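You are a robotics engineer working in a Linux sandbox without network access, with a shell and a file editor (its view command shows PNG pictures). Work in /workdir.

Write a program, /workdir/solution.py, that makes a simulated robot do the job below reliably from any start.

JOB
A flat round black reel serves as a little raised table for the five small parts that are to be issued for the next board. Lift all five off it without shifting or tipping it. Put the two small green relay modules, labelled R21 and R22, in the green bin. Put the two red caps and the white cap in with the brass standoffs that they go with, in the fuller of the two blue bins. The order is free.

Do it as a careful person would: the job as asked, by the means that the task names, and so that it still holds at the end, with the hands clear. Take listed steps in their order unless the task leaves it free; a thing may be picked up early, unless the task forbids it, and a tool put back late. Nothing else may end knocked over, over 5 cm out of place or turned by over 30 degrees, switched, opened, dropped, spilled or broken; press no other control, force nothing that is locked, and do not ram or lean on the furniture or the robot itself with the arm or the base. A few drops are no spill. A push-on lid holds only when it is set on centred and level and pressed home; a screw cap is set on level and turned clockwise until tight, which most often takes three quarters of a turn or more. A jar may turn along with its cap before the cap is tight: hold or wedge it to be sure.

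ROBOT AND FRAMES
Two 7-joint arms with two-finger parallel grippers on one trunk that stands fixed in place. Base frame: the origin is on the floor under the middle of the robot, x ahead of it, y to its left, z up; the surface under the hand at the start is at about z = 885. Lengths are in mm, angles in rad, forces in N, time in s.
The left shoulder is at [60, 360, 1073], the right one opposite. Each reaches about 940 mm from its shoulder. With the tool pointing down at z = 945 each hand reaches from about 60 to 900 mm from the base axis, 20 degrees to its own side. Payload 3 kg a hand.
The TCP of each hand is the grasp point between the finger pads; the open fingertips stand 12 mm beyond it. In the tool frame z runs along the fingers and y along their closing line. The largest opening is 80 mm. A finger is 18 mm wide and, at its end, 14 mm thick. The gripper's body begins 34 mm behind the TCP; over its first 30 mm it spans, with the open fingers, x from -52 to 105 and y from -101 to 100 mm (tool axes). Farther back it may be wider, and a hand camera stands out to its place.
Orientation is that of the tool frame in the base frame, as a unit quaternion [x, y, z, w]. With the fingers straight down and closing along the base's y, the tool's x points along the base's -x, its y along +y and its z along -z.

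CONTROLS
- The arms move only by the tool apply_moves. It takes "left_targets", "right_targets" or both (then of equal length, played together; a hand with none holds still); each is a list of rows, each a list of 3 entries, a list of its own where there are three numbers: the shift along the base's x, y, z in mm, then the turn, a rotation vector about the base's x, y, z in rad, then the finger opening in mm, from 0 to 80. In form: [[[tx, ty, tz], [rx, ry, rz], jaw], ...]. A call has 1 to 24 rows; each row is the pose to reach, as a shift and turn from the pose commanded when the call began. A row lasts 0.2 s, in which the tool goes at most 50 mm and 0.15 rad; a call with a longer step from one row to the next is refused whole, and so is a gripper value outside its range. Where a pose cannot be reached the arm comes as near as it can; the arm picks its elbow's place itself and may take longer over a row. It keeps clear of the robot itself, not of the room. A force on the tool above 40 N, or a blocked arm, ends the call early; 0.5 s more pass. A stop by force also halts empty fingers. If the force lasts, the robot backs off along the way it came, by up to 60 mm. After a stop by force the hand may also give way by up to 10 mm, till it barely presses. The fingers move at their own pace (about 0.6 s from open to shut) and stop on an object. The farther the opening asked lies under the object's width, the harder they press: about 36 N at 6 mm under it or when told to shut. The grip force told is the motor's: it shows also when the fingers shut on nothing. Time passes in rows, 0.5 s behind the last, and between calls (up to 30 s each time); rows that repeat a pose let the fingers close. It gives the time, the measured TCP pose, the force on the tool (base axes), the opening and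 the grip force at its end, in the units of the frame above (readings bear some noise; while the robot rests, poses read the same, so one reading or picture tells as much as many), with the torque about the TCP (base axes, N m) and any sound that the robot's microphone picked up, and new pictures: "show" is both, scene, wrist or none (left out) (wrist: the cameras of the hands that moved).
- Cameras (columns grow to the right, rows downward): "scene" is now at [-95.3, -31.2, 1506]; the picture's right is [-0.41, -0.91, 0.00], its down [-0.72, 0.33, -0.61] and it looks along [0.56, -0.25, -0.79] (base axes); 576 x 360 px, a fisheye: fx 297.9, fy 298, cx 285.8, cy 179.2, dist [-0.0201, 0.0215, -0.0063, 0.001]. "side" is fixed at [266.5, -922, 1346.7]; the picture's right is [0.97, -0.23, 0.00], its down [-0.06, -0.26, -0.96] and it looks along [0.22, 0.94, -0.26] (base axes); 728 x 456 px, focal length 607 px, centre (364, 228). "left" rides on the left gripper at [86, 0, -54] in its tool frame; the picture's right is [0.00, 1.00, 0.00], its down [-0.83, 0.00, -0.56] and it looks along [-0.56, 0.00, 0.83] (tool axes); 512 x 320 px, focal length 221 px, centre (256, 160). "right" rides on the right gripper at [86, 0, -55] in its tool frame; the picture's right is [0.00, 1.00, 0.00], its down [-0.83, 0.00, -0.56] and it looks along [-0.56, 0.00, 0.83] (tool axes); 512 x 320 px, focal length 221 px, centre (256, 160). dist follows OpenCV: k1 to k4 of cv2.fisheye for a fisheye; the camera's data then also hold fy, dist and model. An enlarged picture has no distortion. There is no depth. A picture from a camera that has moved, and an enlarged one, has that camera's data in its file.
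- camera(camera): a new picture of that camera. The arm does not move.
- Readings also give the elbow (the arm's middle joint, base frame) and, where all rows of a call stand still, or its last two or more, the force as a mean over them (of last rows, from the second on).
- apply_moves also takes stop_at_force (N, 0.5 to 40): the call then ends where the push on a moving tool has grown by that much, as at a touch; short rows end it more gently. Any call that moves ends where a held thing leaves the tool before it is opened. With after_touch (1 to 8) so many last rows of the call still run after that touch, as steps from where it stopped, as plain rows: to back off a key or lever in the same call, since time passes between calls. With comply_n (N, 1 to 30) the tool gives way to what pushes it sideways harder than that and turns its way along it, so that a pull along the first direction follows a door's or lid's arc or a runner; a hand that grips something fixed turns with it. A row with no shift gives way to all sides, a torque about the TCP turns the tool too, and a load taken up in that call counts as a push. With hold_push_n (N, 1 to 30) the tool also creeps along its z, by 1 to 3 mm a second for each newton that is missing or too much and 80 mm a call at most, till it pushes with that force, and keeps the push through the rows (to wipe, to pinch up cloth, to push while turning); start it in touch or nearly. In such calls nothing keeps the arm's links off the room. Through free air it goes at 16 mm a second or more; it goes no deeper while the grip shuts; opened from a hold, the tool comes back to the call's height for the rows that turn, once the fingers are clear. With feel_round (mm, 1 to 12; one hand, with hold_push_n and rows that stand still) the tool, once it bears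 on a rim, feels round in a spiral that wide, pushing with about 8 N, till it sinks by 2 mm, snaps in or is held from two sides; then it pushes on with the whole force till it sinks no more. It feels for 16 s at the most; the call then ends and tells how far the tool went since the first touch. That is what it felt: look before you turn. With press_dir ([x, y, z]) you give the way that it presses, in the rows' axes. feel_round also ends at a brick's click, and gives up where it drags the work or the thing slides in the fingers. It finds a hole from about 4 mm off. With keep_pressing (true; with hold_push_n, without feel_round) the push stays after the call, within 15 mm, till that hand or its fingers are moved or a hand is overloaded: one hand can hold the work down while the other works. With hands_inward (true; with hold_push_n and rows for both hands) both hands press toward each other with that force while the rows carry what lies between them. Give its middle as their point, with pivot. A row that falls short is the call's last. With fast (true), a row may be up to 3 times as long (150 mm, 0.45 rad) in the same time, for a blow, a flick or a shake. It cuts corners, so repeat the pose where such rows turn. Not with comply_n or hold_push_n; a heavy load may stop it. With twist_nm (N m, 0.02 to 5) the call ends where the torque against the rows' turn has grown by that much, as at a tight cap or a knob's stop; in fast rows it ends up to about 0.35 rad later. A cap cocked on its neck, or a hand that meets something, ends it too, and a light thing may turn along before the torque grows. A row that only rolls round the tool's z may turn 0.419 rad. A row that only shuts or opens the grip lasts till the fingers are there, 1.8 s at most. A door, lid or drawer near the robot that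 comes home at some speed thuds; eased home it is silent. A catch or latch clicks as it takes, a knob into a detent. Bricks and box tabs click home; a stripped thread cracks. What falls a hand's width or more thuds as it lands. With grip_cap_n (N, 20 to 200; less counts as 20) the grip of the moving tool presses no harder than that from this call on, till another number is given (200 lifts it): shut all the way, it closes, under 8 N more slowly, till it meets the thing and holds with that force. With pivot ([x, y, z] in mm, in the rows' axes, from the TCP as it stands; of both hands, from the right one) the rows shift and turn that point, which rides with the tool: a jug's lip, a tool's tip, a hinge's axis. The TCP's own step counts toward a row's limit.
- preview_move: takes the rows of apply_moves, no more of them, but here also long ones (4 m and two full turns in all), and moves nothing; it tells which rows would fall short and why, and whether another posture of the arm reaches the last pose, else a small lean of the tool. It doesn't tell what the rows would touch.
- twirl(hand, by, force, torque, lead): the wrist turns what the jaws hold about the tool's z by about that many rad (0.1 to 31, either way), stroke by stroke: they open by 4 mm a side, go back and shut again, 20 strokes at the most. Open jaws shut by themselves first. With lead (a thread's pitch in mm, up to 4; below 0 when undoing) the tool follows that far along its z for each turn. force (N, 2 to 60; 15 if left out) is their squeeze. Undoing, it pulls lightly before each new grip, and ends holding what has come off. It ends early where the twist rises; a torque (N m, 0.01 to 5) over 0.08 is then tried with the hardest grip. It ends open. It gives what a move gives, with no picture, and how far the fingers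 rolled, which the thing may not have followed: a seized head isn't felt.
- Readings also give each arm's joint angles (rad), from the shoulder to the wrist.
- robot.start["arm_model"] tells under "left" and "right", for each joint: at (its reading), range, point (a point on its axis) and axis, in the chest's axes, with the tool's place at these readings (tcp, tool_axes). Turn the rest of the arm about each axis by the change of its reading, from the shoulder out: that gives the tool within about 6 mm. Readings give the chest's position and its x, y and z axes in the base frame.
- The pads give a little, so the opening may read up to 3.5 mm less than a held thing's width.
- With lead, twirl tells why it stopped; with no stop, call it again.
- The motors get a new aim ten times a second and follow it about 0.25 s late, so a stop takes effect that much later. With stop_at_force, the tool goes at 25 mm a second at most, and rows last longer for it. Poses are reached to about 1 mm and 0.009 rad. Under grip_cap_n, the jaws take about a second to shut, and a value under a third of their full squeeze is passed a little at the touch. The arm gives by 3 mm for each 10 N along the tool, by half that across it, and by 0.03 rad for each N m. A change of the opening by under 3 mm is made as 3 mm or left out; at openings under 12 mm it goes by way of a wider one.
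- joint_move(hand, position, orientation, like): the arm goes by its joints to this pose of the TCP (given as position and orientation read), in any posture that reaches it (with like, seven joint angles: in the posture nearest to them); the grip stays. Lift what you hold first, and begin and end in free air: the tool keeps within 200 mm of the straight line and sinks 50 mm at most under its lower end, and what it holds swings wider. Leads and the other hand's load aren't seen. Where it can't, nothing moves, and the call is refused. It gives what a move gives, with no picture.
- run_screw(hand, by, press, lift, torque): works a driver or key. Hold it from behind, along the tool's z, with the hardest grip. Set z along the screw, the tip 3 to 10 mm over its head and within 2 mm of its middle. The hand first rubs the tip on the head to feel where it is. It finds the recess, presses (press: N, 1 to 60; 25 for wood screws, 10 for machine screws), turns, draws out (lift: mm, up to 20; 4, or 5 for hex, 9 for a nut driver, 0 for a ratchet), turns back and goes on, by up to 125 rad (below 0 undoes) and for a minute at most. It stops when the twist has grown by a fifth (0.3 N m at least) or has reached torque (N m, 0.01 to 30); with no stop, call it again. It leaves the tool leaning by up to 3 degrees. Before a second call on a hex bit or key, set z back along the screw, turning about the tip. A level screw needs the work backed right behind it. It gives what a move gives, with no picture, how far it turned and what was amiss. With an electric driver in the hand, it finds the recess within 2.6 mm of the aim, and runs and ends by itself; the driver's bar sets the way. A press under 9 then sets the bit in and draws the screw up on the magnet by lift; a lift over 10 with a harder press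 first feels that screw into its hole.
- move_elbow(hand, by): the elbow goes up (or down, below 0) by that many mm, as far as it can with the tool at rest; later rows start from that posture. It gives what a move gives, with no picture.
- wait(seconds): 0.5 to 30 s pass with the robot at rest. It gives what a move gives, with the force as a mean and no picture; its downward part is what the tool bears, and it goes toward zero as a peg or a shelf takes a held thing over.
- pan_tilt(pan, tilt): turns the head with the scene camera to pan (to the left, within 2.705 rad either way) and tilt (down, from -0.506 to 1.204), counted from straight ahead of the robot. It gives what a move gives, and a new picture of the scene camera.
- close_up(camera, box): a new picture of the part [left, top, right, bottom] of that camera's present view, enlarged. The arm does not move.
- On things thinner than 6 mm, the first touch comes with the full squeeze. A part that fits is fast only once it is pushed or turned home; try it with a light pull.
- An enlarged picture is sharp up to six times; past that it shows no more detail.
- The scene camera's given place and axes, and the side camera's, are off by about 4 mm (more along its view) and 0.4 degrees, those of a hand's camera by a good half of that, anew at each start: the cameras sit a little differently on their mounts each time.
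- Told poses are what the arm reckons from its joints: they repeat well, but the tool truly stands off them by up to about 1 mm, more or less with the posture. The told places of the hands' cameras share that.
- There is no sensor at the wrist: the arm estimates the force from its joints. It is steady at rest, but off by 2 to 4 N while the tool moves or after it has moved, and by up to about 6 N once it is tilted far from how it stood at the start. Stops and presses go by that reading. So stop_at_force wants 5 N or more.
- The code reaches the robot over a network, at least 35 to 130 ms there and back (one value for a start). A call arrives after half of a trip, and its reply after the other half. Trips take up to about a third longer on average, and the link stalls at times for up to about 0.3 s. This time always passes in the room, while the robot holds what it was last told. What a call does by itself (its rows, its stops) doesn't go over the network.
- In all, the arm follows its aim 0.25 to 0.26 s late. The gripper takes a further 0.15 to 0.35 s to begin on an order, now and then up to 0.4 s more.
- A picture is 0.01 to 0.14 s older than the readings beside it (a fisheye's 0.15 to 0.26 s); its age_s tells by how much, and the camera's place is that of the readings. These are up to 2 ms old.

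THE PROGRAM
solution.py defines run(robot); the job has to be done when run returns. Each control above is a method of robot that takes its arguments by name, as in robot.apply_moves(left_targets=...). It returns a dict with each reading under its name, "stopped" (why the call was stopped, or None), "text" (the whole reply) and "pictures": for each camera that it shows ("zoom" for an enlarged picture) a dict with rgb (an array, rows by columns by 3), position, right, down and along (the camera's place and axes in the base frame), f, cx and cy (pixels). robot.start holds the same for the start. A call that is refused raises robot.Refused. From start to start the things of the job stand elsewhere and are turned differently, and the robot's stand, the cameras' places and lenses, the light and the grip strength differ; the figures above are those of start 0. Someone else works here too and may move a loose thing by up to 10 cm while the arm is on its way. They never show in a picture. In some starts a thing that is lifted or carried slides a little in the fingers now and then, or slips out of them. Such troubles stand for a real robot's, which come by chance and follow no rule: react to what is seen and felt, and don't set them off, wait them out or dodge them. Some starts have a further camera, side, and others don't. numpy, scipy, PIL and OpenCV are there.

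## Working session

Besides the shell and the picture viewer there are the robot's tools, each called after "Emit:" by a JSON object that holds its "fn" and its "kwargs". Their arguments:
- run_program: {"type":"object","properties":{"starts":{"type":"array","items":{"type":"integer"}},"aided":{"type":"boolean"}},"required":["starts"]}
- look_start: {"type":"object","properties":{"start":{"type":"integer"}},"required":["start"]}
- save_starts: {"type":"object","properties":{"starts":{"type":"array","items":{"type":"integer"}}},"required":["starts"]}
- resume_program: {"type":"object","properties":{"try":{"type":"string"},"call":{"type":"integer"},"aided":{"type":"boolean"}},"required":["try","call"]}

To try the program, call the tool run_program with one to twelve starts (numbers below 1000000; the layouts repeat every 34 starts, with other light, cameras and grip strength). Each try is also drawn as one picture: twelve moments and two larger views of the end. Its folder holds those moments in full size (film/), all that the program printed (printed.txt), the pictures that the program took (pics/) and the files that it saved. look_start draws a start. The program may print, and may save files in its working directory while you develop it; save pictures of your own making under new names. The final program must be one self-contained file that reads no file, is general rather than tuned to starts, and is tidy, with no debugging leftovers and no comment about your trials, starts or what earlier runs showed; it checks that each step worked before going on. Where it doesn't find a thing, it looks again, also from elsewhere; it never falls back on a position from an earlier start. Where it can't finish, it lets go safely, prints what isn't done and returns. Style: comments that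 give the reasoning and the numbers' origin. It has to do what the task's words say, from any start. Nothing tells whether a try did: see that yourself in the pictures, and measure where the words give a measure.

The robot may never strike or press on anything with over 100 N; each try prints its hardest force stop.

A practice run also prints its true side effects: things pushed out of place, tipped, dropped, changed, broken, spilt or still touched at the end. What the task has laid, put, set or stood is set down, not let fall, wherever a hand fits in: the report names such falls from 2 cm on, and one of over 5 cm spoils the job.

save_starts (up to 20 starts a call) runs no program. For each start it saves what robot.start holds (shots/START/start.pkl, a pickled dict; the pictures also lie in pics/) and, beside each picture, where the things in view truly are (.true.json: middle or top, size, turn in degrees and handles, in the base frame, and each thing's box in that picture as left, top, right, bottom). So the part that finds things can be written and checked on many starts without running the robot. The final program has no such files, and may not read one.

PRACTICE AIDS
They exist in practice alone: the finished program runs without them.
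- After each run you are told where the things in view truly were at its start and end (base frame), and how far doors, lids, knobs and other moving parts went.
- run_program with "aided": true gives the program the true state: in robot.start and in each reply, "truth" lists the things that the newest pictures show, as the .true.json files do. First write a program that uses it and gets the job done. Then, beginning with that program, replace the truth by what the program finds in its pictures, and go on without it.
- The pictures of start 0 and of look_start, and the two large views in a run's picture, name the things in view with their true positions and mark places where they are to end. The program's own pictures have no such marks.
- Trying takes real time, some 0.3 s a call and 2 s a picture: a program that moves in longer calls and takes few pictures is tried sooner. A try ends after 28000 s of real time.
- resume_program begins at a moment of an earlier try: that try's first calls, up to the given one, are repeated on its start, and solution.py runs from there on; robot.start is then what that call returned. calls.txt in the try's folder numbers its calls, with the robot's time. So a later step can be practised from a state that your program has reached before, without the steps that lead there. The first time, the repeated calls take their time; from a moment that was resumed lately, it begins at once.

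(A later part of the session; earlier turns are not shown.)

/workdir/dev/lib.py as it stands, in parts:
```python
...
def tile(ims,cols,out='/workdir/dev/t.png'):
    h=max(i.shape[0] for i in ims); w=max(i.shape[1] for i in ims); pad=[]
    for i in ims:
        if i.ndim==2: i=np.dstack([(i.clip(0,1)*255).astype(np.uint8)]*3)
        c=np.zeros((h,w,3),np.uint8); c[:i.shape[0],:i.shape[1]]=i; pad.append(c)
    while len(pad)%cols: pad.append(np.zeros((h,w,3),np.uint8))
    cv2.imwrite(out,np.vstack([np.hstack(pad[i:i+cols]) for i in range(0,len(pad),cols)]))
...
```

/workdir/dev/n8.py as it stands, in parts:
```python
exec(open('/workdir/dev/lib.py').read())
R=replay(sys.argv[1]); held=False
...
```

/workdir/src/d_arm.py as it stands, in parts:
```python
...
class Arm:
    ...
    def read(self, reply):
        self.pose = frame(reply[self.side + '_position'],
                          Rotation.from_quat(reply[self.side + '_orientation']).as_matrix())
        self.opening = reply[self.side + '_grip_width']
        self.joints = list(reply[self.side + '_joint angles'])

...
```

View /workdir/dev/t.png

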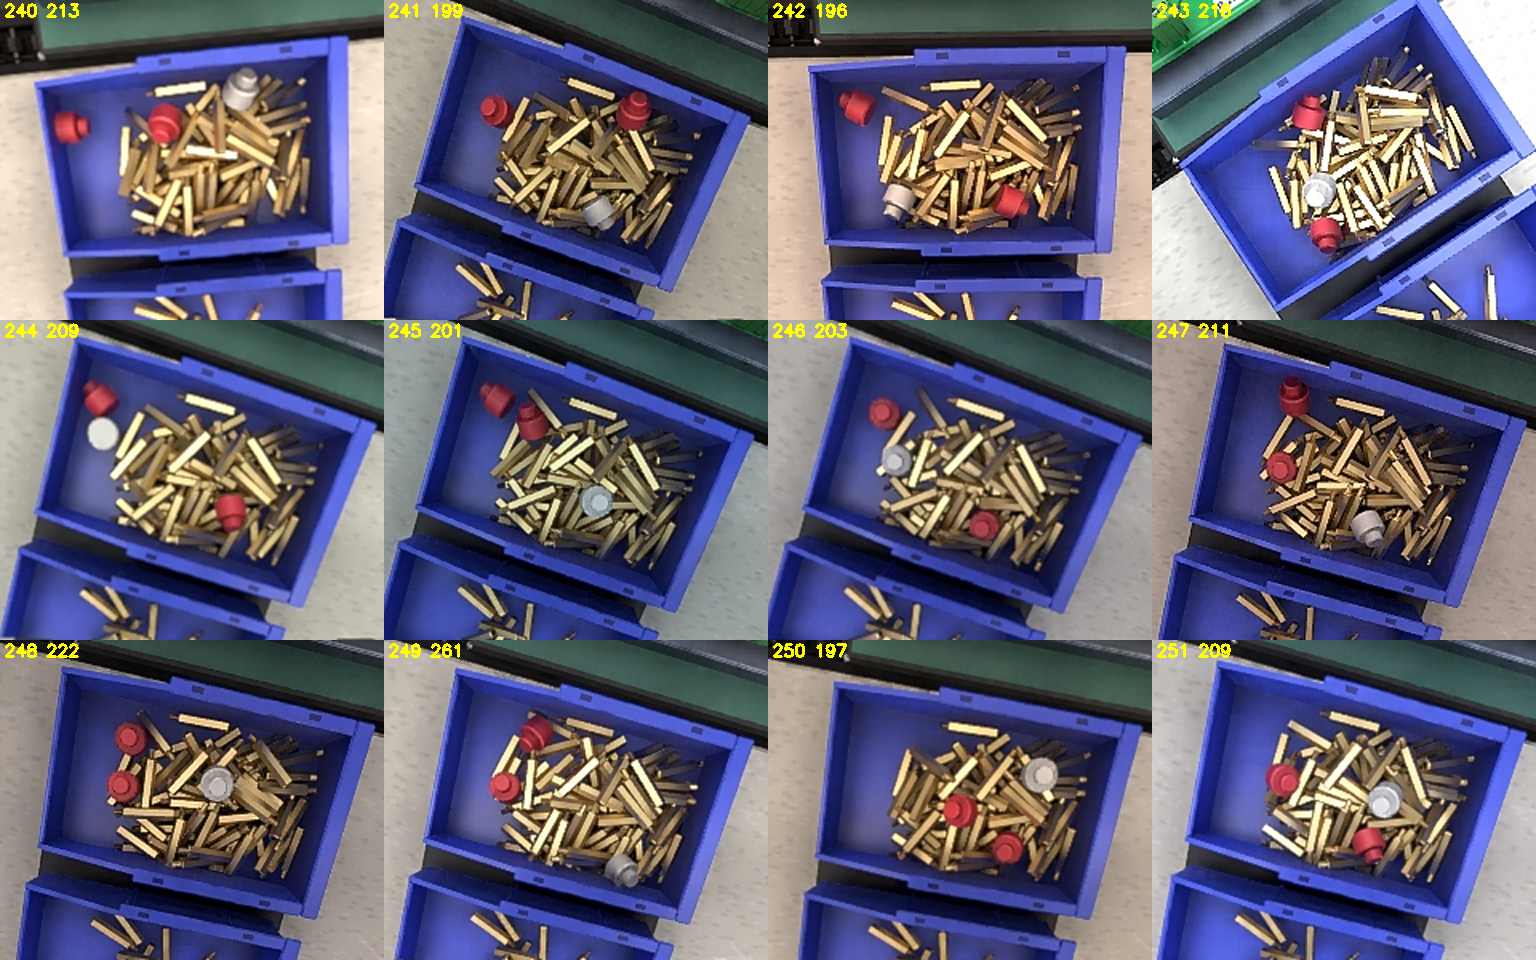

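View /workdir/dev/t2.png

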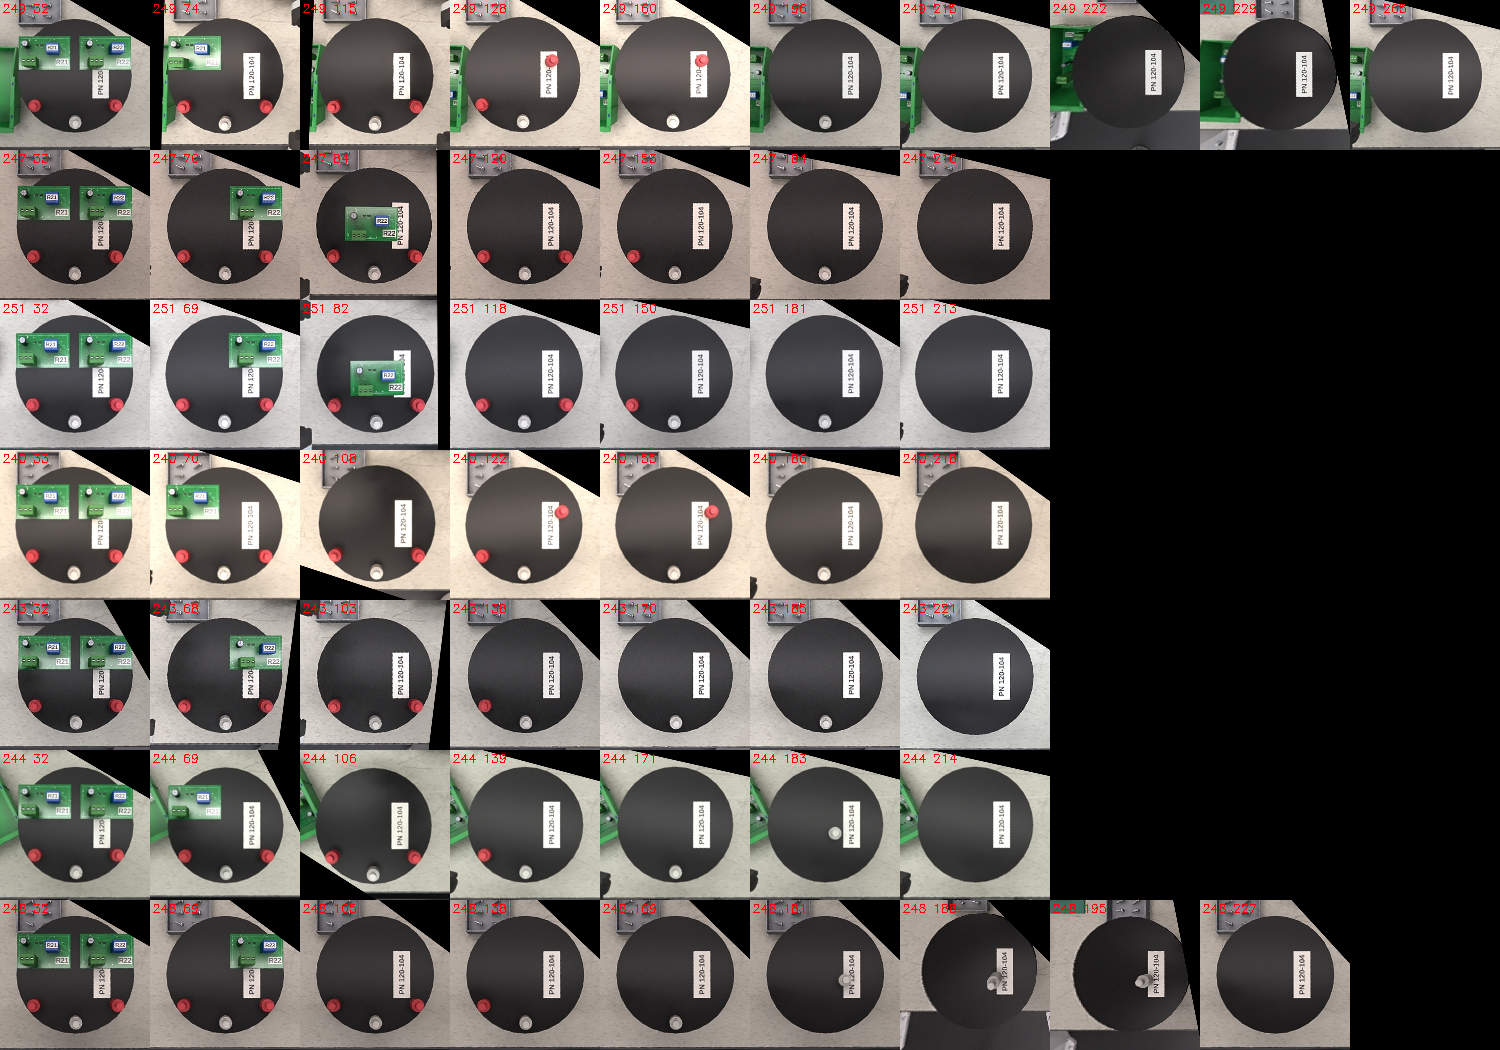

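```bash
cd /workdir && ls runs/038_start243/pics | grep png | tail -14 | tr '\n' ' '; python3 - <<'E'
exec(open('/workdir/dev/lib.py').read())
ims=[]
for run,lo,hi in (('038_start243',174,200),('038_start249',235,245)):
    for p in sorted(glob.glob(f'/workdir/runs/{run}/pics/*t.png')):
        n=int(p.split('/')[-1][:3])
        if lo<=n<=hi:
            im=cv2.imread(p); cv2.putText(im,run[-3:]+' '+str(n),(4,16),0,.6,(0,0,255),2); ims.append(cv2.resize(im,None,fx=.8,fy=.8))
tile(ims,4)
E
```

```text
155_right.png 165_right.png 170_right.png 172_right.png 178_right.png 180_right.png 185_right.png 188_right.png 198_left.png 200_left.png 207_left.png 216_left.png 221_left.png 223_left.png 
```

View /workdir/dev/t.png

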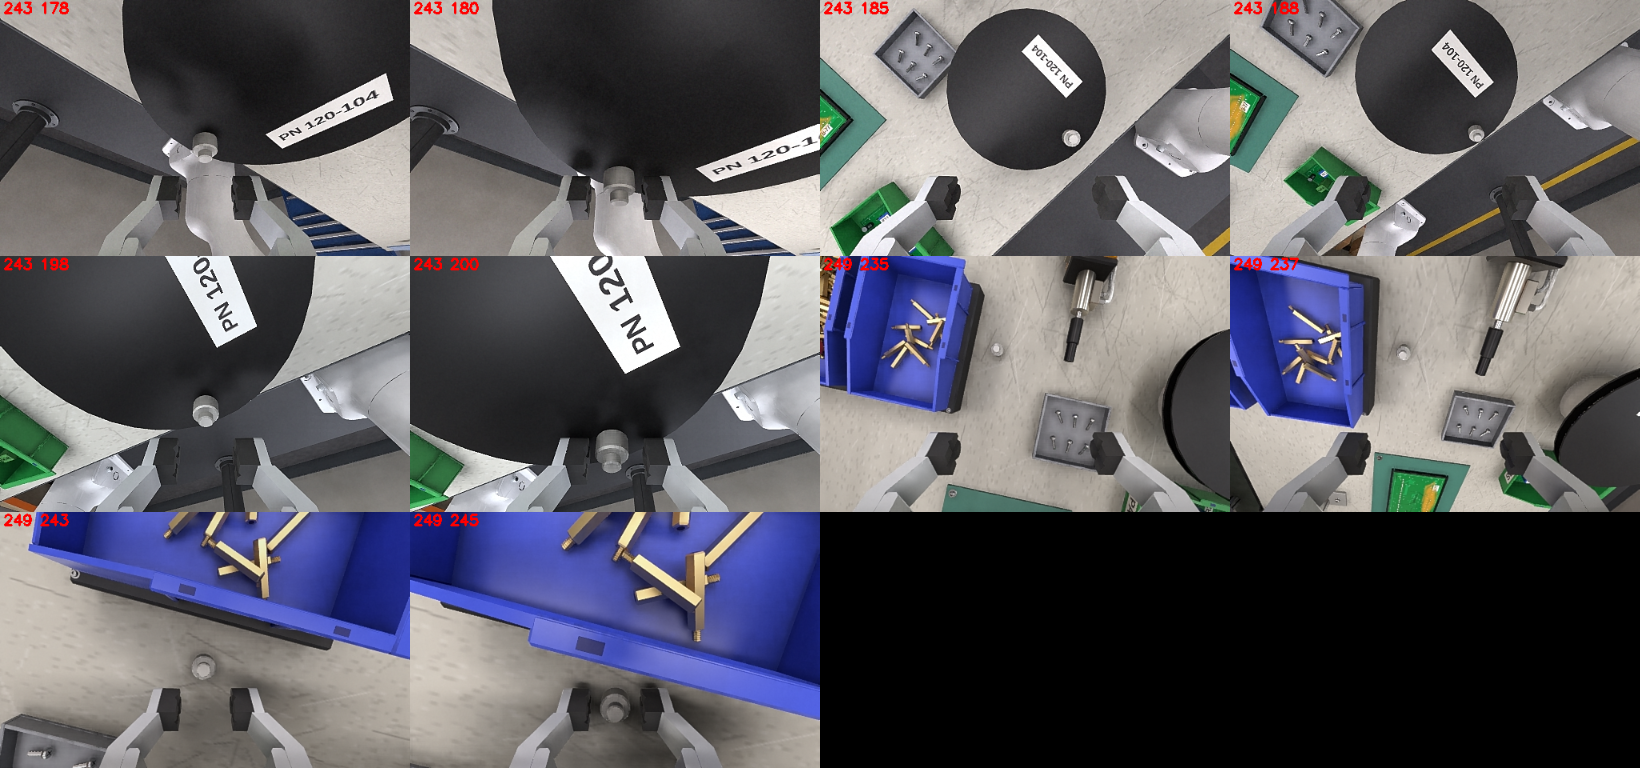

